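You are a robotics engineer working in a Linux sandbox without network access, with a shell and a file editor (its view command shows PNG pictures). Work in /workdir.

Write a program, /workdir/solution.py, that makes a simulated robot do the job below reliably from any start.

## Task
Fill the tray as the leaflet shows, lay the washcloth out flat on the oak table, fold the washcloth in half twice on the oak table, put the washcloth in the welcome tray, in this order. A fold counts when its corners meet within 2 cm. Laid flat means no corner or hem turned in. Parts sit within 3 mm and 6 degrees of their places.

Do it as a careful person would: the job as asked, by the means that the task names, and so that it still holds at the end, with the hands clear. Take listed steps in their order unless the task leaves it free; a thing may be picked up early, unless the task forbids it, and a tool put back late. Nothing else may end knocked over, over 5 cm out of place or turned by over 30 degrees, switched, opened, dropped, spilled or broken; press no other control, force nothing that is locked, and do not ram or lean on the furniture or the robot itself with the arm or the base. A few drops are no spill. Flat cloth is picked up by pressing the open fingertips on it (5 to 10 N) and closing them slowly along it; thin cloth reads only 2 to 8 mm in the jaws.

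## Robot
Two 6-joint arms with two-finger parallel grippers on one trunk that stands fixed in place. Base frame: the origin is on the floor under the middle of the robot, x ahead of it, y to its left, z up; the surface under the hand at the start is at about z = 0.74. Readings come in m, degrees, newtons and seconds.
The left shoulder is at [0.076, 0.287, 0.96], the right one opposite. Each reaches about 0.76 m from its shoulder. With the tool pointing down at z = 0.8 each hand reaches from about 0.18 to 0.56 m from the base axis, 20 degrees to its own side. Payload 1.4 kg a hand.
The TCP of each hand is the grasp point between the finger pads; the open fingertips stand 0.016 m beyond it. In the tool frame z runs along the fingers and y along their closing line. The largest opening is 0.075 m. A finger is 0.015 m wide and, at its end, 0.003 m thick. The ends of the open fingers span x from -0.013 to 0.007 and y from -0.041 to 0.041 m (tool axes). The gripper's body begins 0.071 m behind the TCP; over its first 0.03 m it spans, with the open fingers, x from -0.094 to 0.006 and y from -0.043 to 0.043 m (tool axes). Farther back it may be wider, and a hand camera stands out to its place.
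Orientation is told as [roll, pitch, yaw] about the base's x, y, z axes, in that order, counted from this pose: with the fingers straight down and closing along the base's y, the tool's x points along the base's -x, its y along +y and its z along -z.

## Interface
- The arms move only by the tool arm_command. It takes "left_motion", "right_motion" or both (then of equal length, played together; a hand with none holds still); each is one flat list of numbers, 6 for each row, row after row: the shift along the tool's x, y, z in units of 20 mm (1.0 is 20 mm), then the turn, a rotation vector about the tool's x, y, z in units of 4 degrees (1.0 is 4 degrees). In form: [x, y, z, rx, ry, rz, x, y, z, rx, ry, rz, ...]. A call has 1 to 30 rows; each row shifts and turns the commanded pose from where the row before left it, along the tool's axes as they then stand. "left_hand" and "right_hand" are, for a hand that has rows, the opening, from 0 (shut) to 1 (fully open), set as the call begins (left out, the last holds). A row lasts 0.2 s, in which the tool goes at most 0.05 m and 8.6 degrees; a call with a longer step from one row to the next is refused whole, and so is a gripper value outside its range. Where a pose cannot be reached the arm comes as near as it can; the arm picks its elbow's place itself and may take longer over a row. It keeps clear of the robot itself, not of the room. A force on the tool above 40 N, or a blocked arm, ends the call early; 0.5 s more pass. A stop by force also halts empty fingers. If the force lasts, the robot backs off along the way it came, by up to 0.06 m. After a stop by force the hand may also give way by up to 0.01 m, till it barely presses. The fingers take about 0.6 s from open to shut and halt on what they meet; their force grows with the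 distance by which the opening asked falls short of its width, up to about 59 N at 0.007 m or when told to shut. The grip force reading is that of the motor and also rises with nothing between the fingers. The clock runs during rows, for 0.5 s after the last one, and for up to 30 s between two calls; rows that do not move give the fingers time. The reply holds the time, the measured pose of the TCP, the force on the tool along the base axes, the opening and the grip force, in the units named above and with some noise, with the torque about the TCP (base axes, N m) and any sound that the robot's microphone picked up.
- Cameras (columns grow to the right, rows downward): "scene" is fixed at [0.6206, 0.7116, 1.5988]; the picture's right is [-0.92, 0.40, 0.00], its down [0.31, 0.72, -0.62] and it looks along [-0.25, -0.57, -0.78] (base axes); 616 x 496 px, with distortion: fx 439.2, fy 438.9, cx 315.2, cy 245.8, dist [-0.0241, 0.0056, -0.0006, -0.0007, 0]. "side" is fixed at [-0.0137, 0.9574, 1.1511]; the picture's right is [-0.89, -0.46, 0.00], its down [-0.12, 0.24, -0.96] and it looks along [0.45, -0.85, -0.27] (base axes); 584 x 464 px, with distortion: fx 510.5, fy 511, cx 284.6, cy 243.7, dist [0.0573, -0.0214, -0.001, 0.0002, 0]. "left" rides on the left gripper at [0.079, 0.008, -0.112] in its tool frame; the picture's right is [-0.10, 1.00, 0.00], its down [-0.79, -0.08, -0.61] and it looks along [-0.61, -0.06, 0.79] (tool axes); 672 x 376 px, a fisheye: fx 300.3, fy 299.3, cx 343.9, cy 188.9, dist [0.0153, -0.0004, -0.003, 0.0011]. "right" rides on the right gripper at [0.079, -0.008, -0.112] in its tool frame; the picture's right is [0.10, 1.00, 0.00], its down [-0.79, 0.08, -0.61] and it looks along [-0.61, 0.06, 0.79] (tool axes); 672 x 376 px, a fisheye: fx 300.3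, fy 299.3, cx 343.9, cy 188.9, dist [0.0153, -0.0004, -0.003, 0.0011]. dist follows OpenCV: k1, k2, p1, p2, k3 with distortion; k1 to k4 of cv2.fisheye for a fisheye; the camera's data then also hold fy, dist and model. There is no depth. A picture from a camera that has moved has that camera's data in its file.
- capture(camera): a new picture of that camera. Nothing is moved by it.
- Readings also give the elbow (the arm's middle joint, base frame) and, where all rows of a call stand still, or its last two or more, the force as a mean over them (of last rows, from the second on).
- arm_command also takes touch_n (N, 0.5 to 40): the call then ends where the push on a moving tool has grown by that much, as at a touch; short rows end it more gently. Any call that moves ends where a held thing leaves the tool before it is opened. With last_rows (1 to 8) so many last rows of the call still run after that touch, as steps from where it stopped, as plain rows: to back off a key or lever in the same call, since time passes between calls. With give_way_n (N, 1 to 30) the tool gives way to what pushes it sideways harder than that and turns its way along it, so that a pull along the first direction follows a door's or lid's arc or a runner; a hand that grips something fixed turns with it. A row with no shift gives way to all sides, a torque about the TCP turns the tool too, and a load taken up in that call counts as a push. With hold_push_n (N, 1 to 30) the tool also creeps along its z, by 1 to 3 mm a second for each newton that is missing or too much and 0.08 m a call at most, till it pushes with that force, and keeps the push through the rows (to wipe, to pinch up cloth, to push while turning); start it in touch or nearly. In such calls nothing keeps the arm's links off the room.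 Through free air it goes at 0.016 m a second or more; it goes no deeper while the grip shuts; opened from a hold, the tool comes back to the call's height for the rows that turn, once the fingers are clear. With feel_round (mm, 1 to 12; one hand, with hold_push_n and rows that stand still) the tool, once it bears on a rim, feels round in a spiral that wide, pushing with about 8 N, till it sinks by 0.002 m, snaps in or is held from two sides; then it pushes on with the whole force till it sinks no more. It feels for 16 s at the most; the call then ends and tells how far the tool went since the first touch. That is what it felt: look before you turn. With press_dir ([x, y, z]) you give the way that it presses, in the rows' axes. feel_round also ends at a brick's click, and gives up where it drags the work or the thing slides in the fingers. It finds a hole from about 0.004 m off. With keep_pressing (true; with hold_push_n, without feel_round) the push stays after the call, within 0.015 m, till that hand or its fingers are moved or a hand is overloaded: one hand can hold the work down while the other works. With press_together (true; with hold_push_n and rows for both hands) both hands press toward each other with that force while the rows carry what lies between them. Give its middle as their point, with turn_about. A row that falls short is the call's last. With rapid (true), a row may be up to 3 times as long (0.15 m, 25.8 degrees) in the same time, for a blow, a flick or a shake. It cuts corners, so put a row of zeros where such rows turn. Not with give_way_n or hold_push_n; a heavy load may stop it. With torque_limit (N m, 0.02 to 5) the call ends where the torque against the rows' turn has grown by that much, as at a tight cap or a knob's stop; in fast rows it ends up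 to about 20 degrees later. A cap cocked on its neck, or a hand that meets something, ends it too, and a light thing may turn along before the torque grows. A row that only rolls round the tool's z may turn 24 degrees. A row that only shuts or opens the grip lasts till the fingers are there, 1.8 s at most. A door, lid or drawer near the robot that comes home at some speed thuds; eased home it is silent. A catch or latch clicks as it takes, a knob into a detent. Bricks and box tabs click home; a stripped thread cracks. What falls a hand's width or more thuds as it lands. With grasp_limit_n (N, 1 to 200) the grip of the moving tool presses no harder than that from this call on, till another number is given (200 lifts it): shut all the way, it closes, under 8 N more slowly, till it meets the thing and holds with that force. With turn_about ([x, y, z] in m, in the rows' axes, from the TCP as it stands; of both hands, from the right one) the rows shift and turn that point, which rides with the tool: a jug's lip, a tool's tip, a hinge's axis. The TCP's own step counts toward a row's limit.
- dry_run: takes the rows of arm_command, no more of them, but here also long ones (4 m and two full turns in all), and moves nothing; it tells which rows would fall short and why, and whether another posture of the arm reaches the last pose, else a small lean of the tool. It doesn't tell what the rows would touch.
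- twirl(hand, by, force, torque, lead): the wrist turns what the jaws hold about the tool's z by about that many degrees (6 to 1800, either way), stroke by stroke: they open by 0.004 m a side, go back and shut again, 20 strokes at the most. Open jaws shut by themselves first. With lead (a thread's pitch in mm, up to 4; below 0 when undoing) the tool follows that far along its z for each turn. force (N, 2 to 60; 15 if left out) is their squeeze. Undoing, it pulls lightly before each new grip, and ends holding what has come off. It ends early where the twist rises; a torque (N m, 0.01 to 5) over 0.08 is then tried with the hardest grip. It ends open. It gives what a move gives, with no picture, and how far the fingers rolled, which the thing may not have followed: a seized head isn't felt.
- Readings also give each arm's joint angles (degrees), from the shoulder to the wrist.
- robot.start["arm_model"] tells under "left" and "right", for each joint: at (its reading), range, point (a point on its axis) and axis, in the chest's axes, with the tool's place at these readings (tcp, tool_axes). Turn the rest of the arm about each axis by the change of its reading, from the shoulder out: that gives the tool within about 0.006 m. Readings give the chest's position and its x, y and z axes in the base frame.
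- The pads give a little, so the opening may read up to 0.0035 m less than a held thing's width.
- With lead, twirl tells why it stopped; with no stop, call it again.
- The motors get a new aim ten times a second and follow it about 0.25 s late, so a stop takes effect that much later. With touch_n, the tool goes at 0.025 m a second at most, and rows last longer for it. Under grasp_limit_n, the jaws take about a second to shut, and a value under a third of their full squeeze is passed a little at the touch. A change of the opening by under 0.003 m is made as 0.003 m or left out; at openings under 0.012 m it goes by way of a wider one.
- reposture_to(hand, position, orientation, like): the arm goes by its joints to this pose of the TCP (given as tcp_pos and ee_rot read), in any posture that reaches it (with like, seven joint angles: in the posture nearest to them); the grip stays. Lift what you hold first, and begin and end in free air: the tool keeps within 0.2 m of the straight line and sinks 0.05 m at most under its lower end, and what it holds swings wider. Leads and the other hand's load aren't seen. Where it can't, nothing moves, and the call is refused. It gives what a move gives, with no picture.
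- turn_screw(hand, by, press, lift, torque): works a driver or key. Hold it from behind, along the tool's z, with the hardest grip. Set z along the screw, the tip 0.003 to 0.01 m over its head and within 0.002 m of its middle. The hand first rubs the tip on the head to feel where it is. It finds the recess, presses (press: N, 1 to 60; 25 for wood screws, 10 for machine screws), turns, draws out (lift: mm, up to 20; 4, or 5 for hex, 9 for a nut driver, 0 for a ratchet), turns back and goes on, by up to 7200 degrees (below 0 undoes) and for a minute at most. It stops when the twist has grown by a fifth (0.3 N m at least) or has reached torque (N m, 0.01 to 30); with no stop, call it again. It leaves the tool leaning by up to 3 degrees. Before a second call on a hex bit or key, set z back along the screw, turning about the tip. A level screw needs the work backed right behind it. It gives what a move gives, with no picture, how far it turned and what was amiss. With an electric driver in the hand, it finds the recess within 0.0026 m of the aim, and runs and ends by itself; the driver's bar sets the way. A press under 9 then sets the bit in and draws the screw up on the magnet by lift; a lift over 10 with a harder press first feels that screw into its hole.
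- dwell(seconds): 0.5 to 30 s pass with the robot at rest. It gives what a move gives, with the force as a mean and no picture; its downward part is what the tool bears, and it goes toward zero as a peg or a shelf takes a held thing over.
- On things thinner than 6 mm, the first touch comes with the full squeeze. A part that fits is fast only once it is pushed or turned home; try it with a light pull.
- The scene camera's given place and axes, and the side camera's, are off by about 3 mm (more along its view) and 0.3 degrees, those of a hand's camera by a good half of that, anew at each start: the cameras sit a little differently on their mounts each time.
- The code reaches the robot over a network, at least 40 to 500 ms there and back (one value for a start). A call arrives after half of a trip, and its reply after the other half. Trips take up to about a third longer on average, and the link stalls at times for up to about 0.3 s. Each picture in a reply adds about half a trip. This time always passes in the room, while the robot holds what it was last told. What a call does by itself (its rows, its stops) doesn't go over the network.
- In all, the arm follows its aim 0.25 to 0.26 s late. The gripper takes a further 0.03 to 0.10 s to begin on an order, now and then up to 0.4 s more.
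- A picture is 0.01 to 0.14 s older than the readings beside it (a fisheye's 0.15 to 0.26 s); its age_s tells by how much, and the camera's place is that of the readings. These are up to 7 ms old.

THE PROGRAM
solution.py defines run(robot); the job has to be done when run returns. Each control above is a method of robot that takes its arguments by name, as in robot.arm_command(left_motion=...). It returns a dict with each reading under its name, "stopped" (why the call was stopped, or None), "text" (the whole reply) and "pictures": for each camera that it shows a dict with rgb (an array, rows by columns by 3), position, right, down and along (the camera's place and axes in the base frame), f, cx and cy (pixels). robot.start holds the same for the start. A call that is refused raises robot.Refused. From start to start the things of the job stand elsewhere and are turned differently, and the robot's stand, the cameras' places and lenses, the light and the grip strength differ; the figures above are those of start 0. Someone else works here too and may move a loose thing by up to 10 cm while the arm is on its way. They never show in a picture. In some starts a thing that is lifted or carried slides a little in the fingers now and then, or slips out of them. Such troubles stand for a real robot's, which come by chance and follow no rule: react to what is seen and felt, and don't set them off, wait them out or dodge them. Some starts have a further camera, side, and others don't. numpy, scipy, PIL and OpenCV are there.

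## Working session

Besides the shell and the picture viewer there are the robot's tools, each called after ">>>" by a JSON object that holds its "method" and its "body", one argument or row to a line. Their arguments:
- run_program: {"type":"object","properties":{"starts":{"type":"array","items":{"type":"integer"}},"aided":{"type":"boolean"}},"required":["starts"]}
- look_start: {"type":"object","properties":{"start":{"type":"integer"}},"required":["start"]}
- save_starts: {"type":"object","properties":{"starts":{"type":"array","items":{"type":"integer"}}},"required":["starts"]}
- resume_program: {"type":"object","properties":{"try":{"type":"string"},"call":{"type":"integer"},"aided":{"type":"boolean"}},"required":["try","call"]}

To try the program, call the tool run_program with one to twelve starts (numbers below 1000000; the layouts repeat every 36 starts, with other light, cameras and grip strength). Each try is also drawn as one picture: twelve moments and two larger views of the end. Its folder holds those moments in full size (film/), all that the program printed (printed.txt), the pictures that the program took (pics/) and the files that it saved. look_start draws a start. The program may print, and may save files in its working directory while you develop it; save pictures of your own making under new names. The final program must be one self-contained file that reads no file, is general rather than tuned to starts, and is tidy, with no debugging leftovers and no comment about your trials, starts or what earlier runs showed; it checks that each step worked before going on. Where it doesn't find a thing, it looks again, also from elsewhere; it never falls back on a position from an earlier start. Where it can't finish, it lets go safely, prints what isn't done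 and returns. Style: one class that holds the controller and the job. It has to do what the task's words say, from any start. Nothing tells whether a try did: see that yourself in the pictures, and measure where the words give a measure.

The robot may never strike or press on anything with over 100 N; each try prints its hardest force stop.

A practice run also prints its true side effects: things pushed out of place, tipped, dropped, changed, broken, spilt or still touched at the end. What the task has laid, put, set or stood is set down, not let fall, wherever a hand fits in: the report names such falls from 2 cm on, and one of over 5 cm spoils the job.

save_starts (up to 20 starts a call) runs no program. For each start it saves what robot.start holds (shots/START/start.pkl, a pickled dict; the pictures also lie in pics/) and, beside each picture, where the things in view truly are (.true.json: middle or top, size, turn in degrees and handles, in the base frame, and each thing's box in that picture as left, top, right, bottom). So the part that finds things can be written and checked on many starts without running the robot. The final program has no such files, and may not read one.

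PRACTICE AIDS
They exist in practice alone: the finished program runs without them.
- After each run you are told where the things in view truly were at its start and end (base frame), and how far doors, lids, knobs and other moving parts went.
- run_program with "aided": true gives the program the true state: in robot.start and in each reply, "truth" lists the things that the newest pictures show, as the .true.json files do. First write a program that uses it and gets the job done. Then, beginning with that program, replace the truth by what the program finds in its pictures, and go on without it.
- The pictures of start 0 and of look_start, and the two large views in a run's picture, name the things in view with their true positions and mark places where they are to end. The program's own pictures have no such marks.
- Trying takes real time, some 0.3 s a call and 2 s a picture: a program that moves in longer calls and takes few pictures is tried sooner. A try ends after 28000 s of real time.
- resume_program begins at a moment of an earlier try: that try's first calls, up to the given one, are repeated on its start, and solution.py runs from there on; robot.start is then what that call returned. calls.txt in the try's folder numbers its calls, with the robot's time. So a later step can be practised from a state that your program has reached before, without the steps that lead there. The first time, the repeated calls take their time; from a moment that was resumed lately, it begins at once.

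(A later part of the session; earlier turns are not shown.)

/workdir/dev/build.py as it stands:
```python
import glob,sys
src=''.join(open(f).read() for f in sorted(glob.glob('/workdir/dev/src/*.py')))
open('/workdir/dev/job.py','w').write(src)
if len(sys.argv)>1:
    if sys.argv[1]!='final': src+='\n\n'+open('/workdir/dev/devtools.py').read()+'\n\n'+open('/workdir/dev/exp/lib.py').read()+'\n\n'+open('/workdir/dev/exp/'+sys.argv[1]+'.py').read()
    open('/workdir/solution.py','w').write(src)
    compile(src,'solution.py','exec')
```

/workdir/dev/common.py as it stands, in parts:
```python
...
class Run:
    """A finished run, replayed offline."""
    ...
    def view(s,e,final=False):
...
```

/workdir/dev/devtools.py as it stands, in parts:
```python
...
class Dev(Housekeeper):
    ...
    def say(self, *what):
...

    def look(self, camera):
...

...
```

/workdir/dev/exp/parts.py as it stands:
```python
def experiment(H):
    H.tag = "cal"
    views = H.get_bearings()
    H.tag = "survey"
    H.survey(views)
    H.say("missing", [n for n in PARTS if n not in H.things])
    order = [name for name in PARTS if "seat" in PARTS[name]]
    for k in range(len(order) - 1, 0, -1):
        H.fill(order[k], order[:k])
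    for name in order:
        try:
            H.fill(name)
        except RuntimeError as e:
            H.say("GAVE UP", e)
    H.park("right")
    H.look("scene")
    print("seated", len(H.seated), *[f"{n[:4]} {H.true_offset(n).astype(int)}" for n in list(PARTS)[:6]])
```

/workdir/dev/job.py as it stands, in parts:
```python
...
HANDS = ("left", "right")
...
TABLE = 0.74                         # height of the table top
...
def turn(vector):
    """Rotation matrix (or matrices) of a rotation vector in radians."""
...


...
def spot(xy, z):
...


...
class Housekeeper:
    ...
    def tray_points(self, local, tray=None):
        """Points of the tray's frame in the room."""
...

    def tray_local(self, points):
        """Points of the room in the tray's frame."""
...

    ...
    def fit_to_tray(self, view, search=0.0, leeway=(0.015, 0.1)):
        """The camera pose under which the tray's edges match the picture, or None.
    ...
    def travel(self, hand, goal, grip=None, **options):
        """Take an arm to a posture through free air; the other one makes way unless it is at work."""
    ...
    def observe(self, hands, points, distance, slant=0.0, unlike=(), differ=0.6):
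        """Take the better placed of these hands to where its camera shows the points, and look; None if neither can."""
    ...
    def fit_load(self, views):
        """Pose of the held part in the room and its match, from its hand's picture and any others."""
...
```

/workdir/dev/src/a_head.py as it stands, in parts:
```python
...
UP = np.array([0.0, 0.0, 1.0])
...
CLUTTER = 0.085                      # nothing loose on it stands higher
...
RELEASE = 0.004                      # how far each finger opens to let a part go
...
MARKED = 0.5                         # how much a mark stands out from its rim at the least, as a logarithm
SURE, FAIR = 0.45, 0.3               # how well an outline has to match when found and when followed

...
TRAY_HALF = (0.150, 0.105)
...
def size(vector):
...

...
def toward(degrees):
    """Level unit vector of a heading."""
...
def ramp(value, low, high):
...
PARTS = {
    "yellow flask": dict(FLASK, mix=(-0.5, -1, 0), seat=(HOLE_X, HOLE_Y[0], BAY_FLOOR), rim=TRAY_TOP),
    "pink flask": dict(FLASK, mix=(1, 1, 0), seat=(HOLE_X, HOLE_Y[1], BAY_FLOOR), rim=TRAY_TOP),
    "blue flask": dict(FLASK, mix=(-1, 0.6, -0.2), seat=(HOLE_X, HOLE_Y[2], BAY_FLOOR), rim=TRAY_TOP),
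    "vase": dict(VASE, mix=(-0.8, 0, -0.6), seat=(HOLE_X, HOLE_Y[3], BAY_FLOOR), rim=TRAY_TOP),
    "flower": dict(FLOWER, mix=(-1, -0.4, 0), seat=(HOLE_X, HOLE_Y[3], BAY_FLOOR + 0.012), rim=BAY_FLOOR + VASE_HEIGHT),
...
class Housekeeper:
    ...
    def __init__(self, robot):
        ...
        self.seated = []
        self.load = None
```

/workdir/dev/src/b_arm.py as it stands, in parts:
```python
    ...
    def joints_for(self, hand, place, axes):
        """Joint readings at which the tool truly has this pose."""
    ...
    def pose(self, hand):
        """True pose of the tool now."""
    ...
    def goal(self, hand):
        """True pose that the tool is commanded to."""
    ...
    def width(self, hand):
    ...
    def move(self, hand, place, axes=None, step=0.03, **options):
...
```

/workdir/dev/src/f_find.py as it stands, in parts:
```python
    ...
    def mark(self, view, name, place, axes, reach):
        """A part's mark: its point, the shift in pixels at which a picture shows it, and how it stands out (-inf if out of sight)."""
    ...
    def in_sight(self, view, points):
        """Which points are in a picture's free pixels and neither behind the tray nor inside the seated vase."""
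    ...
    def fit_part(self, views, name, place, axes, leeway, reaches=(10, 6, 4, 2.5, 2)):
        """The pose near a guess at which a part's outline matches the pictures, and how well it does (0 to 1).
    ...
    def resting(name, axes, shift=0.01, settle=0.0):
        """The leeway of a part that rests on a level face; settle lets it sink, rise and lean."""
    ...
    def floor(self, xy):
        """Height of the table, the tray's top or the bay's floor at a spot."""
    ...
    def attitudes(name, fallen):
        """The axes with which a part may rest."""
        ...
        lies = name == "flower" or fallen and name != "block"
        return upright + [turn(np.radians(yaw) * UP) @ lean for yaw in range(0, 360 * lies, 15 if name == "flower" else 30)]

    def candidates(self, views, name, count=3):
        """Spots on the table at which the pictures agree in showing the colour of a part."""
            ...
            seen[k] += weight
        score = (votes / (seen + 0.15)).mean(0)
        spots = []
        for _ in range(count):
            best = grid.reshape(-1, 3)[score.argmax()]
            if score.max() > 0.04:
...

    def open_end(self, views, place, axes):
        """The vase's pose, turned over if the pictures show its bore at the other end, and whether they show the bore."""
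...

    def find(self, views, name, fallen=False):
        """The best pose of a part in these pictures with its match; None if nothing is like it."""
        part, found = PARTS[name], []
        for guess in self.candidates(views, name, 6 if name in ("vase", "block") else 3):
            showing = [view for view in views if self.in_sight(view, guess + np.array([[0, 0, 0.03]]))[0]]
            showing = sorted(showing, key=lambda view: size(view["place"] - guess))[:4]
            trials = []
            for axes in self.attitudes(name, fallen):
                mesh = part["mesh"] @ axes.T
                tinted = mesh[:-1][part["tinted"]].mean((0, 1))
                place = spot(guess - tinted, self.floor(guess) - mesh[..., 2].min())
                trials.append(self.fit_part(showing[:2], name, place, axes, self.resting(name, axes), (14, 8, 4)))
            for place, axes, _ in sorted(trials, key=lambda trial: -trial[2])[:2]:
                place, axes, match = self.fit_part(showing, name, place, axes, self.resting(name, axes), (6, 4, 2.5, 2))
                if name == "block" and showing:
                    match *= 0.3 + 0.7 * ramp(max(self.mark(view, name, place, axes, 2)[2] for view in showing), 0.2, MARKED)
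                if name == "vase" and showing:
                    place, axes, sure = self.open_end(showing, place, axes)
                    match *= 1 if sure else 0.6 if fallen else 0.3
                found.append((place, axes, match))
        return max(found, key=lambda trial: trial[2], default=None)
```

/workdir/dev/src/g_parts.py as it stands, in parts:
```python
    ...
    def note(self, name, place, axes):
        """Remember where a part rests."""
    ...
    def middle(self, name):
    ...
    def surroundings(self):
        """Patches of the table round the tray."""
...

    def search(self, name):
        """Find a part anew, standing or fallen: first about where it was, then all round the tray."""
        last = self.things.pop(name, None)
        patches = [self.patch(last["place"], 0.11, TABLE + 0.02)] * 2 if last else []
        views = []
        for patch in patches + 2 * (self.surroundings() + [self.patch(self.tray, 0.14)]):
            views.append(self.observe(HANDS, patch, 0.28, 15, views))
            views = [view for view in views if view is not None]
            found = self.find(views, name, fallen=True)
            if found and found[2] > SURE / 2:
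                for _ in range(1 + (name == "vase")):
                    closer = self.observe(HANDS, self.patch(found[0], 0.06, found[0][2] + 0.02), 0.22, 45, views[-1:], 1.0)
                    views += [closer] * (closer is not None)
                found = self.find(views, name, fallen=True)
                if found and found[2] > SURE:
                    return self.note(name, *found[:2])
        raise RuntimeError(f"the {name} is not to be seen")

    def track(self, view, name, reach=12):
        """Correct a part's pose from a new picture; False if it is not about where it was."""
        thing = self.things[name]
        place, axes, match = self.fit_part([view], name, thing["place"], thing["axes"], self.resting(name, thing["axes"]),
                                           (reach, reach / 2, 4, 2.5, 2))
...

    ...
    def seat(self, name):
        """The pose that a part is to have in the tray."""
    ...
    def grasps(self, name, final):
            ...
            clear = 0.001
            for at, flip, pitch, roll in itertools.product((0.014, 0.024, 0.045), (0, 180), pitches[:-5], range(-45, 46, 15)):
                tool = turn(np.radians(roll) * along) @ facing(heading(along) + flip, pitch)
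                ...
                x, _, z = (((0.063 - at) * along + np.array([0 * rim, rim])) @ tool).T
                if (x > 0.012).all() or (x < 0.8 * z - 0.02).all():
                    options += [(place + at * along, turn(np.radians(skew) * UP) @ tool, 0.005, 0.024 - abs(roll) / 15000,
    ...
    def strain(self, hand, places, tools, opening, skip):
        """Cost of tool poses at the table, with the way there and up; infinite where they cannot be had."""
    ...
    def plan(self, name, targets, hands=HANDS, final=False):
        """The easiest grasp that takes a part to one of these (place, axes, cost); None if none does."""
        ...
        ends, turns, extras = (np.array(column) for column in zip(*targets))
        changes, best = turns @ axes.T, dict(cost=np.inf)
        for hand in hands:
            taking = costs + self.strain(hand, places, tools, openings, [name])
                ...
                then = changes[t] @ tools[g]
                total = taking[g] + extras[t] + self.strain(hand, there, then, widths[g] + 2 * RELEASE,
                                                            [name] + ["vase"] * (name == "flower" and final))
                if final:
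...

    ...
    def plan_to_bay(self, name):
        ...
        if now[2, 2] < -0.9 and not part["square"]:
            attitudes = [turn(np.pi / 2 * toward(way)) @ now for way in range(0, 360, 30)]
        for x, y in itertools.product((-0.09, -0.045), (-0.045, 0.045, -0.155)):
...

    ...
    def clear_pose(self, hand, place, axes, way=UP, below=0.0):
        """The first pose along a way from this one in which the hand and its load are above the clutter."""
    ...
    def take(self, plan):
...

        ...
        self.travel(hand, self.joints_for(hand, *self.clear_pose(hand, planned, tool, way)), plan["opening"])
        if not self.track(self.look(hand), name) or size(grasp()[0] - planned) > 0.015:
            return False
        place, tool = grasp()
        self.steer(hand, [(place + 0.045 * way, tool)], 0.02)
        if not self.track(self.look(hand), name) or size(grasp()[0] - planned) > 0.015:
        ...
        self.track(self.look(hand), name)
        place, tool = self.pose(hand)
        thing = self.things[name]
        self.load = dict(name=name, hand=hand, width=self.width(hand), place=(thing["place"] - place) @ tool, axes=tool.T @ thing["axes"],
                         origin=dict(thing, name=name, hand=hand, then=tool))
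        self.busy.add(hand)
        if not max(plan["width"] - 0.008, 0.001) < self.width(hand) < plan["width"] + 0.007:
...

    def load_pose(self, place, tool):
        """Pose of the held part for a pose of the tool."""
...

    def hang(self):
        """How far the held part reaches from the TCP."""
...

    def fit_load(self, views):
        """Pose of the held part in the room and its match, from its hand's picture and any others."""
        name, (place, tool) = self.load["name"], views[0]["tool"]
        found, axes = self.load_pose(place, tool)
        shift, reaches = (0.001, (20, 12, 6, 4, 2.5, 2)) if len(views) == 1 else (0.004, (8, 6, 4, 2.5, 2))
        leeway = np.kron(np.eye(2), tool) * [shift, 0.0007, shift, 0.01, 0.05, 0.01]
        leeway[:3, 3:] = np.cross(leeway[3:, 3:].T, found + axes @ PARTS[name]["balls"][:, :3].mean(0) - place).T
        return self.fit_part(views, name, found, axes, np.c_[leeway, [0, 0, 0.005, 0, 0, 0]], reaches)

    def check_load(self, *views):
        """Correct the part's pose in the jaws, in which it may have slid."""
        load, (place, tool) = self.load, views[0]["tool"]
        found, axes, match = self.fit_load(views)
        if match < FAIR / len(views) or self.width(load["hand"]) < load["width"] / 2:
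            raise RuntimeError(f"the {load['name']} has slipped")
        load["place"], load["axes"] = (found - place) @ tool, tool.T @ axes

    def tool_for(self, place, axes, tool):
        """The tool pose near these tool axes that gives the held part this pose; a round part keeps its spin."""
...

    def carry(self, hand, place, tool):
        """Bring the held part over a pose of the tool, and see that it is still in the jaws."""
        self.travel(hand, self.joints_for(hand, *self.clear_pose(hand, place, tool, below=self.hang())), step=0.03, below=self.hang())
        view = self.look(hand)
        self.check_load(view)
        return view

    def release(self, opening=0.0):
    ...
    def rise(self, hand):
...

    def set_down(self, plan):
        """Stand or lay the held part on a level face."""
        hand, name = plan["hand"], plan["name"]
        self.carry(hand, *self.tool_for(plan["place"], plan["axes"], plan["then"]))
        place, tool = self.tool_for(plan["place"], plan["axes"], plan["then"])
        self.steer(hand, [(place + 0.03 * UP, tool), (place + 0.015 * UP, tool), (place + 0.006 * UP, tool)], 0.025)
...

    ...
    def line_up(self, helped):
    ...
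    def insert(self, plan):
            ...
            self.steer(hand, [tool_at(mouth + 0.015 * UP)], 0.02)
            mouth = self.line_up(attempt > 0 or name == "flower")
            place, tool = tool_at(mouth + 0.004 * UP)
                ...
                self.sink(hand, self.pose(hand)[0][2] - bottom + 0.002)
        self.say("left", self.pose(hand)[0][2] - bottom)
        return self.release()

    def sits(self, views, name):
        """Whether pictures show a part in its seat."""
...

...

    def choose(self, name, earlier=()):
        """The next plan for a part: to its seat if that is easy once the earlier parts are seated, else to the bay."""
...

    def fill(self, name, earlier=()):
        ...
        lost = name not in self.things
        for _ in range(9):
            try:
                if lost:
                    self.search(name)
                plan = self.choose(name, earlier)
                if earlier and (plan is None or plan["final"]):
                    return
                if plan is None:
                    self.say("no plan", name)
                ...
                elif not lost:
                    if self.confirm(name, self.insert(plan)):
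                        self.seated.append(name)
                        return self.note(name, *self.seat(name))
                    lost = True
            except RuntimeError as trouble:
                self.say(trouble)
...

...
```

```bash
cd /workdir/dev; cat > t30.py <<'E'
# replay the in-hand fits of one part in order, against the truth
from common import *; from job import *
import sys
from t19 import NAMES,HALF
name=sys.argv[1]
for run in sys.argv[2:]:
    R=Run(run);H=R.H; load=None; out=[]
    for e in R.looks:
        m=e['mind']
        if not m['load'] or m['load']['name']!=name: load=None; continue
        if e['camera']!=m['load']['hand']: continue
        v=R.view(e); H.now={h+'_gripper_width':v['width'] for h in HANDS}
        if load is None: load=H.load; out.append('||')
        H.load=load; place,tool=v['tool']
        p,a,mt=H.fit_load([v]); load['place'],load['axes']=(p-place)@tool,tool.T@a
        T=v['truth']
        if NAMES[name] in T and 'welcome tray' in T and e['tag'].startswith('seat'):
            t=T['welcome tray']; c=H.tray_points((np.array(T[NAMES[name]]['centre'])-spot(t['centre'],TABLE))@turn([0,0,np.radians(t['yaw']+90)]))
            out.append('%d %.2f %s t%.0f/%.0f'%(e['n'],mt,((p+a[:,2]*HALF.get(name,.039)-c)*1000).round().astype(int),np.degrees(np.arccos(a[2,2])),T[NAMES[name]]['tilt']))
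    print(run,' ; '.join(out[:9]))
E
python3 t30.py vase 018_start0 018_start5 019_start1 019_start2 019_start3 019_start4 019_start7 019_start8 019_start9 019_start11
```

```text
018_start0 
018_start5 || ; 172 0.87 [-1  2  0] t1/0 ; 173 0.86 [0 1 0] t1/0 ; 175 0.91 [0 2 0] t1/0 ; 182 0.57 [ 1  0 -1] t2/1 ; 184 0.61 [ 2 -1  0] t3/2 ; 188 0.55 [ 0 -1  0] t3/3 ; || ; ||
019_start1 || ; 191 0.93 [0 2 1] t2/1 ; 193 0.61 [ 1  1 -1] t1/1 ; 196 0.34 [1 0 0] t3/3 ; 198 0.20 [1 0 1] t4/3 ; || ; 226 0.83 [1 0 1] t2/1 ; 228 0.69 [ 3  0 -1] t0/1 ; 231 0.44 [ 3  2 -1] t1/4
019_start2 || ; 255 0.91 [ 1 -3  0] t2/2 ; 257 0.63 [ 1 -1 -1] t2/2 ; 261 0.49 [ 1  2 -1] t5/3
019_start3 || ; 151 0.93 [ 0 -2  0] t2/1 ; 153 0.82 [2 1 0] t0/0 ; 160 0.45 [ 1  1 -1] t2/2 ; 162 0.67 [ 3  2 -1] t2/3 ; 164 0.79 [4 1 0] t2/3 ; 169 0.28 [ 2  1 -1] t11/10 ; 171 0.53 [ 3  1 -1] t11/11 ; 173 0.62 [2 0 0] t10/9
019_start4 || ; 146 0.53 [ 3  0 -3] t1/2 ; 148 0.47 [ 4  1 -4] t2/2 ; 154 0.21 [ 5  2 -4] t3/2
019_start7 || ; 142 0.91 [ 0 -2  0] t2/1 ; 144 0.72 [ 2  1 -1] t0/1 ; 147 0.32 [ 1  2 -1] t5/4 ; 149 0.34 [2 2 0] t6/6 ; 151 0.52 [3 2 0] t6/6 ; 155 0.36 [ 1  2 -2] t5/5 ; 157 0.30 [2 1 1] t7/6 ; 159 0.58 [ 2  0 -1] t3/4
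019_start8 || ; 202 0.88 [ 0 -2 -1] t2/2 ; 204 0.77 [ 3  0 -1] t1/2 ; 209 0.49 [ 2  3 -1] t4/4
019_start9 || ; 196 0.88 [1 1 0] t1/0 ; 198 0.85 [ 3  1 -1] t0/1 ; 205 0.52 [-1  3  0] t5/3
019_start11 || ; 181 0.56 [ 4 -2 -3] t2/2 ; 183 0.46 [ 3  1 -9] t1/5 ; 187 0.59 [ 4  2 -2] t1/5
```

```bash
cd /workdir/dev; python3 t30.py "blue flask" 018_start5 019_start1 019_start2 019_start3 019_start4 019_start7 019_start8 019_start9 019_start11; grep -A12 "plan vase True" /workdir/runs/019_start4/notes.txt | cut -c1-150;  grep -A22 "plan vase True" /workdir/runs/019_start11/notes.txt | cut -c1-150
```

```text
018_start5 || ; 144 0.89 [1 0 0] t0/0 ; 145 0.88 [1 0 0] t0/0 ; 147 0.91 [ 3 -2  0] t4/5 ; 154 0.87 [ 1  1 -1] t7/8
019_start1 || ; 163 0.84 [0 2 2] t6/6 ; 165 0.88 [ 1 -1  1] t1/1 ; 172 0.92 [0 2 2] t0/1
019_start2 || ; 228 0.80 [-1  0  1] t1/0 ; 230 0.84 [ 0 -2  1] t1/1 ; 235 0.85 [ 0 -2  3] t1/0
019_start3 || ; 123 0.90 [ 0 -1  1] t0/0 ; 125 0.91 [ 3 -1  0] t1/1 ; 132 0.90 [1 1 1] t0/1
019_start4 || ; 122 0.88 [0 0 1] t1/1 ; 124 0.90 [3 0 0] t1/1 ; 127 0.90 [0 1 0] t1/1
019_start7 || ; 119 0.80 [2 2 0] t1/0 ; 121 0.84 [0 0 0] t0/0 ; 124 0.82 [ 0 -1  1] t0/0
019_start8 || ; 175 0.79 [-2  2  1] t1/1 ; 177 0.90 [ 1 -1  1] t1/2 ; 182 0.90 [-1  0  2] t1/1
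019_start9 || ; 171 0.88 [1 0 0] t0/1 ; 173 0.91 [2 1 1] t1/1 ; 178 0.89 [0 2 0] t0/1
019_start11 || ; 157 0.91 [1 1 1] t1/1 ; 159 0.88 [2 1 0] t1/0 ; 164 0.86 [0 0 0] t0/1
[133 t=214] plan vase True right 1.025 pitch -39.97 yaw -0.2105
[135 t=216]   track vase True [-2.1  0.9  0. ] err [-1.4  1.6 -1.1]
[137 t=218]   track vase True [ 1.6 -1.3  0. ] err [ 0.2  0.3 -1.1]
[142 t=224]   track vase True [ 1.7 -1.6  0. ] err [ 2.9  1.7 -1.1]
[146 t=229]   load 1 [-0.   0.2  1.5] [-0.  -0.9 -0. ] w 28.9
[148 t=231]   load 1 [1.9 0.6 3.3] [-0.1 -0.2  0.1] w 28.9
[149 t=233]    miss [ 1.3527  0.0784 -0.5871]
[150 t=234]    miss [-0.7224 -0.6402  0.3211]
[151 t=236]    miss [ 0.7544  0.5154 -0.1832]
[152 t=237]    miss [ 0.7672  0.0006 -0.2837]
[153 t=239]    true [-8. -3. 27.  2.] -> [-6. -2. 16.  2.]
[154 t=239] insert vase 0 at [ 1.4196  0.6682 -7.4829] 0.4541 0.6056
[155 t=240]    true [-6. -2. 16.  2.] -> [-1. -1.  6.  1.]
[170 t=304] plan vase True right 0.9106 pitch -39.9 yaw -0.2977
[172 t=307]   track vase True [0.  0.1 0. ] err [-0.7  0.2 -0.6]
[174 t=308]   track vase True [0.4 0.6 0. ] err [-0.3  0.8 -0.6]
[177 t=312]   track vase True [ 0.3 -1.1  0. ] err [ 0.  -0.3 -0.6]
[181 t=319]   load 1 [-2.3  0.3  4.7] [-0.1 -4.7  0.1] w 28.3
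[183 t=321]   load 1 [3.3 0.  4.6] [-0.   0.1  0. ] w 28.3
[184 t=323]    miss [2.9046 0.1193 0.9551]
[185 t=325]    miss [ 0.3177 -0.0818  0.4548]
[186 t=326]    true [-6. -3. 29.  5.] -> [-5. -2. 16.  5.]
[187 t=326] insert vase 0 at [ 1.7069  0.6386 -6.1833] 1.108 0.5921
[188 t=328]    true [-5. -2. 15.  5.] -> [ 0. -1. 14.  4.]
[189 t=329]    true [ 0. -1. 14.  4.] -> [ 1. -1.  4.  4.]
[189 t=329] left -0.005636
[194 t=334] sits vase 0.6816 [ 0.2015  0.6044 -1.1271] 1.429
[194 t=334] plan flower True right 3.837 pitch -59.99 yaw -10.35
[196 t=337]   track flower True [-0.5  2.5  0. ] err [-1.5  1.1  0.1]
[198 t=339]   track flower True [1.  2.1 0. ] err [-0.5  3.2  0.1]
[202 t=345]   track flower True [ 0.1 -3.1  0. ] err [-0.1  0.3  0.1]
[206 t=352]   load 1 [-0.6 -0.3  1.7] [-0.2 -1.5  0.3] w 39.5
[210 t=359]   load 1 [-0.7  0.2  0.9] [-0.2 -1.   0.3] w 39.5
[213 t=363]   load 2 [ 3.  -0.1 -4.2] [-0.1  2.1  0.1] w 39.5
[214 t=365]    miss [ 0.3435 -0.0768 -0.3442]
[215 t=367]    true [-1. -1. 49.  0.] -> [-1. -1. 34.  0.]
```

```bash
cd /workdir/dev; python3 - <<'E'
import re
def sub(path, old, new, count=1):
    s=open(path).read()
    assert s.count(old)>=1, old
    open(path,'w').write(s.replace(old,new,count))
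f='src/f_find.py'
sub(f,'''        return upright + [turn(np.radians(yaw) * UP) @ lean for yaw in range(0, 360 * lies, 15 if name == "flower" else 30)]
''','''        upright += [turn([np.pi, 0, 0])] * (fallen and name == "flower")
        return upright + [turn(np.radians(yaw) * UP) @ lean for yaw in range(0, 360 * lies, 15 if name == "flower" else 30)]
''')
s=open(f).read()
i=s.index('    def find(self')
s=s[:i]+'''    def find(self, views, name, fallen=False):
        """The best pose of a part in these pictures with its match; None if nothing is like it."""
        part, found = PARTS[name], []
        pivot = part["balls"][:, :3].mean(0)
        for guess in self.candidates(views, name, 6 if name in ("vase", "block") else 3):
            showing = [view for view in views if self.in_sight(view, guess + np.array([[0, 0, 0.03]]))[0]]
            showing = sorted(showing, key=lambda view: size(view["place"] - guess))[:4]
            trials = []
            for axes in self.attitudes(name, fallen) * bool(showing):
                mesh = part["mesh"] @ axes.T
                tinted = mesh[:-1][part["tinted"]].mean((0, 1))
                place = spot(guess - tinted, self.floor(guess) - mesh[..., 2].min())
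                trials.append(self.fit_part(showing[:2], name, place, axes, self.resting(name, axes), (14, 8, 4)))
            for place, axes, _ in sorted(trials, key=lambda trial: -trial[2])[:3] * 4:
                spin = turn(self.dice.normal(0, 0.25) * UP)
                place, axes = place + axes @ pivot - spin @ axes @ pivot + spot(self.dice.normal(0, 0.008, 2), 0), spin @ axes
                trials.append(self.fit_part(showing[:2], name, place, axes, self.resting(name, axes), (14, 8, 4)))
            for place, axes, _ in sorted(trials, key=lambda trial: -trial[2])[:3]:
                place, axes, _ = self.fit_part(showing, name, place, axes, self.resting(name, axes), (6, 4, 2.5, 2))
                matches = [self.fit_part([view], name, place, axes, self.resting(name, axes) / 5, (4, 2.5, 2))[2] for view in showing]
                match = np.mean(sorted(matches)[-3:])
                if name == "block":
                    match *= 0.3 + 0.7 * ramp(max(self.mark(view, name, place, axes, 4)[2] for view in showing), 0.2, MARKED)
                if name == "vase":
                    place, axes, sure = self.open_end(showing, place, axes)
                    match *= 1 if sure else 0.6 if fallen else 0.3
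                found.append((place, axes, match * (0.85 if name == "soap" and abs(axes[2, 2]) < 0.9 else 1)))
        return max(found, key=lambda trial: trial[2], default=None)
'''
open(f,'w').write(s)

g='src/g_parts.py'
s=open(g).read()
i=s.index('    def search(self'); j=s.index('    def track(self')
s=s[:i]+'''    def search(self, name):
        """Find a part anew, standing or fallen: first about where it was, then all round the tray."""
        clues = [self.things.pop(name)["place"]] if name in self.things else self.clues
        self.clues, views = [], []
        if "seat" in PARTS[name] and any(size((clue - self.seat(name)[0])[:2]) < 0.1 for clue in clues) and self.inspect_seat(name):
            return
        patches = [self.patch(clue, 0.11, TABLE + 0.02) for clue in clues * 2]
        for patch in patches + 2 * (self.surroundings() + [self.patch(self.tray, 0.14), self.patch((0.22, self.tray[1]), (0.06, 0.2))]):
            views.append(self.observe(HANDS, patch, 0.28, 15, views))
            views = [view for view in views if view is not None]
            found = self.find(views, name, fallen=True)
            if found and found[2] > SURE / 2:
                for _ in range(1 + (name == "vase")):
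                    closer = self.observe(HANDS, self.patch(found[0], 0.06, found[0][2] + 0.02), 0.22, 45, views[-1:], 1.0)
                    views += [closer] * (closer is not None)
                found = self.find(views, name, fallen=True)
                if found and found[2] > SURE:
                    return self.note(name, *found[:2])
        if "seat" not in PARTS[name] or not self.inspect_seat(name):
            raise RuntimeError(f"the {name} is not to be seen")

'''+s[j:]
i=s.index('    def fit_load(self'); j=s.index('    def check_load(self')
s=s[:i]+'''    def fit_load(self, views):
        """Pose of the held part in the room and its match, from its hand's picture and any others."""
        name, (place, tool) = self.load["name"], views[0]["tool"]
        found, axes = self.load_pose(place, tool)

        def fit(drop, shift, swing, slide, reaches):
            leeway = np.kron(np.eye(2), tool) * [shift, 0.0007, shift, swing / 2, swing, swing / 2]
            leeway[:3, 3:] = np.cross(leeway[3:, 3:].T, found + axes @ PARTS[name]["balls"][:, :3].mean(0) - place).T
            return self.fit_part(views, name, found - drop * UP, axes, np.c_[leeway, slide * UP], reaches)

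        if len(views) > 1:
            return fit(0, 0.004, 0.05, 0.005, (8, 6, 4, 2.5, 2))
        firm = fit(0, 0.001, 0.015, 0.001, (6, 4, 2.5, 2))
        slid = max((fit(drop, 0.001, 0.05, 0.005, (16, 10, 6, 4, 2.5, 2)) for drop in (0, 0.008, 0.016, -0.008)), key=lambda trial: trial[2])
        return slid if slid[2] > firm[2] + 0.1 else firm

'''+s[j:]
i=s.index('    def sits(self'); j=s.index('    def choose(self')
s=s[:i]+'''    def inspect_seat(self, name, view=None):
        """Look for a part in or on its seat, upright or cocked, from two sides unless a given picture shows it home."""
        place, axes = self.seat(name)
        if view is not None:
            self.note(name, *self.fit_part([view], name, place, axes, self.resting(name, axes, 0.001, 0.003), (14, 8, 4, 2.5, 2))[:2])
            if name != "flower" and self.sits(name) and self.shows([view], name, **self.things[name]):
                return True
            self.note(name, place, axes)
        views = []
        for slant in (55, 25):
            views.append(self.observe(HANDS, self.patch(place, 0.05, TABLE + 0.05), 0.2, slant, views, 1.0))
            views = [self.fit_to_tray(view, 1) or view for view in views if view is not None]
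        mouth = spot(place, TABLE + PARTS[name]["rim"])
        starts = [(place, axes), (mouth, axes)] + [
            (place if name == "flower" else mouth - 0.004 * UP, turn(lean * toward(way)) @ axes)
            for lean in ((0.1,) if name == "flower" else (0.25, 0.5)) for way in range(0, 360, 45)]
        trials = [self.fit_part(views, name, *start, self.resting(name, axes, 0.002, 0.004), (14, 8, 4, 2.5, 2)) for start in starts]
        found = max(trials, key=lambda trial: trial[2] + 0.05 * (trial is trials[0]))
        self.say("inspect", name, found[2], (found[0] - place) * 1000, np.degrees(np.arccos(found[1][2, 2])))
        self.things.pop(name, None)
        if self.shows(views, name, *found[:2]):
            self.note(name, *found[:2])
        return name in self.things

    def shows(self, views, name, place, axes, **_):
        """Whether pictures bear out a pose of a part."""
        if name == "vase" and max((self.mark(view, name, place, axes, 4)[2] for view in views), default=0) < MARKED:
            return False
        return self.fit_part(views, name, place, axes, self.resting(name, axes) / 10, (2,))[2] > FAIR

    def sits(self, name):
        """Whether a part was last seen in its seat."""
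        place, axes = self.seat(name)
        thing = self.things[name]
        off = self.middle(name) - place - axes @ PARTS[name]["balls"][:, :3].mean(0)
        return size(off[:2]) < 0.004 and abs(off[2]) < 0.005 and abs(thing["axes"][2, 2]) > np.cos(np.radians(5))

    def recover(self):
        """After a mishap: put back whatever is still held, and take the hands clear of the table."""
        if self.load:
            hand, origin = self.load["hand"], self.load["origin"]
            self.clues = [self.pose(hand)[0], origin["place"]]
            if self.width(hand) > max(self.load["width"] / 2, 0.001):
                try:
                    self.sink(hand, -np.clip(TABLE + CLUTTER + self.hang() - self.goal(hand)[0][2], 0, None))
                    self.set_down(origin, watch=False)
                except RuntimeError:
                    if self.load:
                        place, axes = self.load_pose(*self.goal(hand))
                        height = (place + PARTS[self.load["name"]]["mesh"] @ axes.T)[..., 2].min() - self.floor(place)
                        self.move(hand, self.goal(hand)[0] - max(height - 0.002, 0.001) * UP, step=0.008)
                        self.release()
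        self.load = None
        self.busy.clear()
        for hand in HANDS:
            self.rise(hand)

'''+s[j:]
open(g,'w').write(s)
sub(g,'''                if lost:
                    self.search(name)
                plan''','''                if lost:
                    self.search(name)
                if self.sits(name):
                    self.seated.append(name)
                    return self.note(name, *self.seat(name))
                plan''')
sub(g,'''                    if self.confirm(name, self.insert(plan)):
                        self.seated.append(name)
                        return self.note(name, *self.seat(name))
                    lost = True
''','''                    lost = not self.inspect_seat(name, self.insert(plan))
                    self.clues = [self.seat(name)[0]] * lost
''')
sub(g,"for _ in range(9):","for _ in range(12):")
sub(g,'''    def carry(self, hand, place, tool):
        """Bring the held part over a pose of the tool, and see that it is still in the jaws."""
        self.travel(hand, self.joints_for(hand, *self.clear_pose(hand, place, tool, below=self.hang())), step=0.03, below=self.hang())
        view = self.look(hand)
        self.check_load(view)
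        return view
''','''    def carry(self, hand, place, tool, watch=True):
        """Bring the held part over a pose of the tool, and see that it is still in the jaws."""
        self.travel(hand, self.joints_for(hand, *self.clear_pose(hand, place, tool, below=self.hang())), step=0.03, below=self.hang())
        view = self.look(hand)
        if watch:
            self.check_load(view)
        return view
''')
sub(g,'''    def set_down(self, plan):''','''    def set_down(self, plan, watch=True):''')
sub(g,'''        self.carry(hand, *self.tool_for(plan["place"], plan["axes"], plan["then"]))
''','''        self.carry(hand, *self.tool_for(plan["place"], plan["axes"], plan["then"]), watch)
''')
sub(g,'''        self.track(self.look(hand), name)
        place, tool = self.pose(hand)
        thing = self.things[name]
''','''        place, tool = self.pose(hand)
        self.squeeze(name, place, tool)
        self.track(self.look(hand), name, 8)
        thing = self.things[name]
''')
sub(g,'''    def load_pose(self''','''    def squeeze(self, name, place, tool):
        """Note a part where shut jaws leave it: square to them and midway between them."""
        found, axes, across = self.things[name]["place"], self.things[name]["axes"], tool[:, 1]
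        level = [axis for axis in (axes.T if PARTS[name]["square"] else axes.T[2:]) if abs(axis[2]) < 0.5]
        if level:
            along = min(level, key=lambda axis: abs(axis @ across))
            spin = turn(-np.arctan(along @ across / (np.cross(UP, along) @ across)) * UP)
            found, axes = place + spin @ (found - place), spin @ axes
        centre = found + axes @ PARTS[name]["balls"][:, :3].mean(0)
        self.note(name, found - spot(across, 0) * ((centre - place) @ across) / size(across[:2]) ** 2, axes)

    def load_pose(self''')
sub(g,'''self.line_up(attempt > 0 or name == "flower")''','''self.line_up(attempt > 0 or name in ("vase", "flower"))''')
sub(g,'''        self.say("left", self.pose(hand)[0][2] - bottom)
        return self.release()''','''        self.say("left", self.pose(hand)[0][2] - bottom)
        return self.release(plan["opening"] - 0.004 if name == "flower" else 0)''')
sub(g,'''self.strain(hand, there, then, widths[g] + 2 * RELEASE,
                                                            [name] + ["vase"] * (name == "flower" and final))''','''self.strain(hand, there, then, widths[g] + 2 * RELEASE * (1 + planting), [name] + ["vase"] * planting)''')
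sub(g,'''        changes, best = turns @ axes.T, dict(cost=np.inf)
''','''        changes, best, planting = turns @ axes.T, dict(cost=np.inf), name == "flower" and final
''')
sub(g,'''                if (x > 0.012).all() or (x < 0.8 * z - 0.02).all():''','''                if (x > 0.012).all() or (x < 0.8 * z - 0.02).all() or (z > 0.022).all():''')
sub(g,'''itertools.product((0.014, 0.024, 0.045), (0, 180), pitches[:-5], range(-45, 46, 15)):''','''itertools.product((0.014, 0.024, 0.045), range(0, 360, 180 if along[2] > -0.9 else 90),
                                                           pitches[:-5], range(-45, 46, 15)):''')
sub(g,'''attitudes = [turn(np.pi / 2 * toward(way)) @ now for way in range(0, 360, 30)]''','''attitudes = [turn(np.radians(105 if name == "flower" else 90) * toward(way)) @ now for way in range(0, 360, 30)]''')
sub('src/a_head.py','''        self.load = None
''','''        self.load = None
        self.clues = []
''') if 'self.load = None' in open('src/a_head.py').read() else sub('src/b_arm.py','''        self.load = None
''','''        self.load = None
        self.clues = []
''')
sub('devtools.py','''    def set_down(self, plan):
        self.tag = "lay " + plan["name"]
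        return super().set_down(plan)''','''    def set_down(self, plan, **k):
        self.tag = "lay " + plan["name"]
        return super().set_down(plan, **k)''')
E
python3 build.py; time python3 t29.py 018_start0 018_start5 019_start1 019_start2 019_start3 019_start4 019_start7 019_start8 019_start9 019_start11;  python3 t30.py vase  019_start4 019_start7 019_start11; python3 t30.py "yellow flask" 019_start7
```

```text
018_start0 17 yell 0.81 0.9 | pink 0.83 0.4 | blue 0.78 1.7 | vase 0.81 2.2 | flow 0.99 1.5 | soap 1.00 0.6 | bloc 0.88 1.8
018_start5 17 yell 0.77 1.2 | pink 0.87 0.6 | blue 0.88 1.2 | vase 0.84 1.6 | flow 0.84 0.2 | soap 0.99 1.1 | bloc 0.42 ?
019_start1 17 yell 0.58 0.5 | pink 0.85 0.6 | blue 0.86 1.4 | vase 0.82 0.8 | flow 0.84 0.9 | soap 0.64 1.6 | bloc 0.71 ?
019_start2 17 yell 0.70 1.5 | pink 0.80 1.5 | blue 0.83 4.4 | vase 0.82 2.1 | flow 0.52 5.3 | soap 0.95 2.2 | bloc 0.50 3.7
019_start3 17 yell 0.88 0.6 | pink 0.87 0.9 | blue 0.78 0.7 | vase 0.85 0.9 | flow 0.86 2.5 | soap 0.99 0.7 | bloc 0.75 2.3
019_start4 17 yell 0.79 1.3 | pink 0.82 0.6 | blue 0.82 1.3 | vase 0.89 2.0 | flow 0.98 1.3 | soap 0.96 1.1 | bloc 0.81 1.2
019_start7 17 yell 0.75 2.6 | pink 0.87 2.7 | blue 0.82 2.9 | vase 0.86 2.0 | flow 0.89 2.0 | soap 0.85 1.6 | bloc 0.54 2.5
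019_start8 17 yell 0.71 1.4 | pink 0.84 2.9 | blue 0.80 2.5 | vase 0.85 2.1 | flow 0.98 2.0 | soap 0.95 2.6 | bloc 0.72 2.5
019_start9 17 yell 0.85 0.9 | pink 0.87 0.9 | blue 0.81 1.1 | vase 0.80 1.1 | flow 0.96 2.3 | soap 0.97 4.5 | bloc 0.84 2.8
019_start11 17 yell 0.75 1.6 | pink 0.88 1.4 | blue 0.80 1.2 | vase 0.90 1.8 | flow 0.94 0.3 | soap 1.00 0.7 | bloc 0.63 1.4
real	2m4.011s
user	2m3.115s
sys	0m0.493s
Traceback (most recent call last):
  File "/workdir/dev/t30.py", line 15, in <module>
    p,a,mt=H.fit_load([v]); load['place'],load['axes']=(p-place)@tool,tool.T@a
           ~~~~~~~~~~^^^^^
  File "/workdir/dev/job.py", line 1370, in fit_load
    firm = fit(0, 0.001, 0.015, 0.001, (6, 4, 2.5, 2))
  File "/workdir/dev/job.py", line 1366, in fit
    return self.fit_part(views, name, found - drop * UP, axes, np.c_[leeway, slide * UP], reaches)
                                                               ~~~~~^^^^^^^^^^^^^^^^^^^^
ValueError: all the input array dimensions except for the concatenation axis must match exactly, but along dimension 0, the array at index 0 has size 6 and the array at index 1 has size 3
Traceback (most recent call last):
  File "/workdir/dev/t30.py", line 15, in <module>
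    p,a,mt=H.fit_load([v]); load['place'],load['axes']=(p-place)@tool,tool.T@a
           ~~~~~~~~~~^^^^^
  File "/workdir/dev/job.py", line 1370, in fit_load
    firm = fit(0, 0.001, 0.015, 0.001, (6, 4, 2.5, 2))
  File "/workdir/dev/job.py", line 1366, in fit
    return self.fit_part(views, name, found - drop * UP, axes, np.c_[leeway, slide * UP], reaches)
                                                               ~~~~~^^^^^^^^^^^^^^^^^^^^
ValueError: all the input array dimensions except for the concatenation axis must match exactly, but along dimension 0, the array at index 0 has size 6 and the array at index 1 has size 3
```

```bash
cd /workdir/dev; time python3 t20.py 2>&1 | cut -c1-170
```

```text
 0 soap:r2.3> flow:r2.8> | r0.9 p-35 y2 | r1.2 p-35 y50 | r4.1 p-5 y-0
 1 flow:l3.3> | r0.8 p-30 y4 | r1.4 p-40 y50 | r0.9 p-25 y-0
 2 flow:r2.2> | r0.7 p-25 y-4 | r1.5 p-40 y50 | r0.7 p-25 y-0
 3 flow:r2.2> | r0.6 p-25 y-4 | r2.7 p-45 y50 | r1.6 p-40 y-0
 4 flow:l2.1> | r1.0 p-40 y14 | r1.3 p-40 y50 | r0.7 p-25 y-0
 5 soap:r2.6> flow:l2.9> | r0.6 p-25 y3 | r3.6 p-70 y-0 | r0.6 p-25 y-0
 6 flow:l2.6> | r0.7 p-30 y-2 | r1.4 p-40 y50 | r1.0 p-25 y-0
 7 flow:l2.2> blue:r1.8> | r0.7 p-25 y-4 | r1.5 p-40 y50 | r0.9 p-25 y-0
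 8 flow:l2.0> | r0.5 p-25 y-0 | r1.9 p-40 y50 | r0.9 p-35 y-0
 9 flow:r2.7> | r0.6 p-25 y3 | r1.4 p-40 y50 | r1.2 p-20 y-0
10 flow:r3.2> | r0.8 p-30 y5 | r1.5 p-40 y50 | r1.0 p-20 y-0
11 soap:r2.2> flow:r3.3> | r1.0 p-40 y16 | r1.5 p-40 y50 | r4.2 p-5 y-0
12 flow:l2.4> | r1.5 p-40 y12 | r1.2 p-35 y50 | r1.3 p-30 y-0
13 flow:l3.1>l2.2> | r0.6 p-25 y2 | r1.4 p-40 y50 | r1.4 p-40 y-0
14 flow:l2.2> vase:l1.6> | r4.8>r0.7 p-20 y-2 | r0.6 p-20 y-2 | r4.9 p-75 y30 | r2.5 p-45 y-0
15 flow:r2.4> | r0.7 p-25 y-4 | r1.5 p-40 y50 | r1.8 p-25 y-0
16 flow:r3.5> | r0.7 p-30 y-2 | r1.4 p-40 y50 | r1.0 p-40 y-0
17 flow:r2.5> | r0.7 p-25 y-5 | r3.9 p-70 y-0 | r0.9 p-25 y-0
18 flow:r2.7> | r0.8 p-30 y5 | r1.5 p-40 y50 | r1.7 p-40 y-0
19 flow:l2.0> | r0.6 p-20 y-3 | r3.3 p-60 y40 | r1.0 p-25 y-0
20 flow:l2.4> | r0.8 p-30 y3 | r1.2 p-30 y50 | r2.3 p-30 y-0
21 flow:l3.4> | r0.8 p-30 y-0 | r1.2 p-35 y50 | r1.1 p-25 y-0
22 soap:r3.8> flow:r3.9> | r0.6 p-25 y3 | r1.4 p-40 y50 | r0.7 p-25 y-0
23 flow:r2.3> | r0.7 p-25 y-5 | r1.5 p-40 y50 | r0.9 p-25 y-0
24 soap:r3.7> flow:r4.0> | r0.6 p-25 y1 | r1.3 p-40 y50 | r0.7 p-25 y-0
25 flow:l2.1> | r0.8 p-25 y4 | r1.5 p-40 y50 | r2.1 p-20 y-0
26 soap:r3.1> flow:l2.2> | r0.5 p-25 y-0 | r1.4 p-40 y50 | r0.8 p-20 y-0
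27 | r1.0 p-40 y14 | r1.3 p-35 y50 | r1.0 p-25 y0
28 flow:r5.9> | r0.8 p-30 y4 | r1.5 p-40 y50 | r1.6 p-45 y-0
29 flow:l2.6> | r1.3 p-40 y13 | r1.4 p-40 y50 | r0.8 p-25 y-0
30 soap:r2.8> flow:l10.7>r2.7> | r0.6 p-25 y-3 | r3.6 p-70 y-0 | r0.7 p-25 y-0
31 soap:r3.7> flow:r4.1> | r0.9 p-40 y18 | r1.4 p-35 y50 | r0.6 p-25 y-0
32 soap:l2.4> pink:r2.2> | r1.0 p-40 y17 | r0.8 p-25 y53 | r4.2 p-5 y-0
33 flow:l3.3> | r0.9 p-35 y3 | r1.4 p-40 y50 | r1.0 p-25 y-0
34 soap:r2.8> flow:r3.6> | r0.8 p-30 y3 | r2.1 p-45 y50 | r0.7 p-25 y-0
35 soap:r2.6> | r0.7 p-25 y4 | FAIL | r0.7 p-25 y-0
real	3m0.844s
user	2m53.965s
sys	0m5.721s
```

```bash
cd /workdir/dev; python3 - <<'E'
def sub(path, old, new, count=1):
    s=open(path).read()
    assert s.count(old)>=1, old
    open(path,'w').write(s.replace(old,new,count))
sub('src/g_parts.py','np.c_[leeway, slide * UP]','np.c_[leeway, [0, 0, slide, 0, 0, 0]]')
sub('src/f_find.py','''        score = (votes / (seen + 0.15)).mean(0)
''','''        score = (votes / (seen + 0.15)).mean(0)
        if name == "block":
            score *= (abs(self.tray_local(grid)[..., :2]) > TRAY_HALF).any(-1)
''')
sub('src/a_head.py','SURE, FAIR = 0.45, 0.3 ','SURE, FAIR = 0.5, 0.3  ')
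sub('src/g_parts.py','for _ in range(12):','for _ in range(self.patience):')
sub('src/b_arm.py' if 'self.clues = []' in open('src/b_arm.py').read() else 'src/a_head.py','        self.clues = []\n','        self.clues = []\n        self.patience = 12\n')
sub('exp/parts.py','    H.tag = "cal"\n','    H.tag = "cal"\n    H.patience = 5\n')
E
python3 build.py parts; python3 t30.py vase  019_start4 019_start7 019_start11; python3 t30.py "yellow flask" 019_start7
```

```text
019_start4 || ; 146 0.77 [ 2  0 -2] t1/2 ; 148 0.70 [ 3  1 -3] t1/2 ; 154 0.46 [ 4  2 -2] t1/2
019_start7 || ; 142 0.90 [ 0 -2  1] t1/1 ; 144 0.66 [ 1  1 -1] t1/1 ; 147 0.33 [ 2  2 -1] t4/4 ; 149 0.36 [ 2  1 -1] t5/6 ; 151 0.54 [3 2 0] t6/6 ; 155 0.35 [ 1  2 -2] t5/5 ; 157 0.30 [2 1 0] t6/6 ; 159 0.52 [ 2  0 -1] t4/4
019_start11 || ; 181 0.71 [ 1 -3  0] t2/2 ; 183 0.75 [0 1 0] t6/5 ; 187 0.48 [ 2  2 -1] t5/5
019_start7 || ; 70 0.84 [ 2  1 -1] t3/3 ; 72 0.80 [ 2  0 -1] t0/0 ; 76 0.78 [0 1 0] t0/1
```

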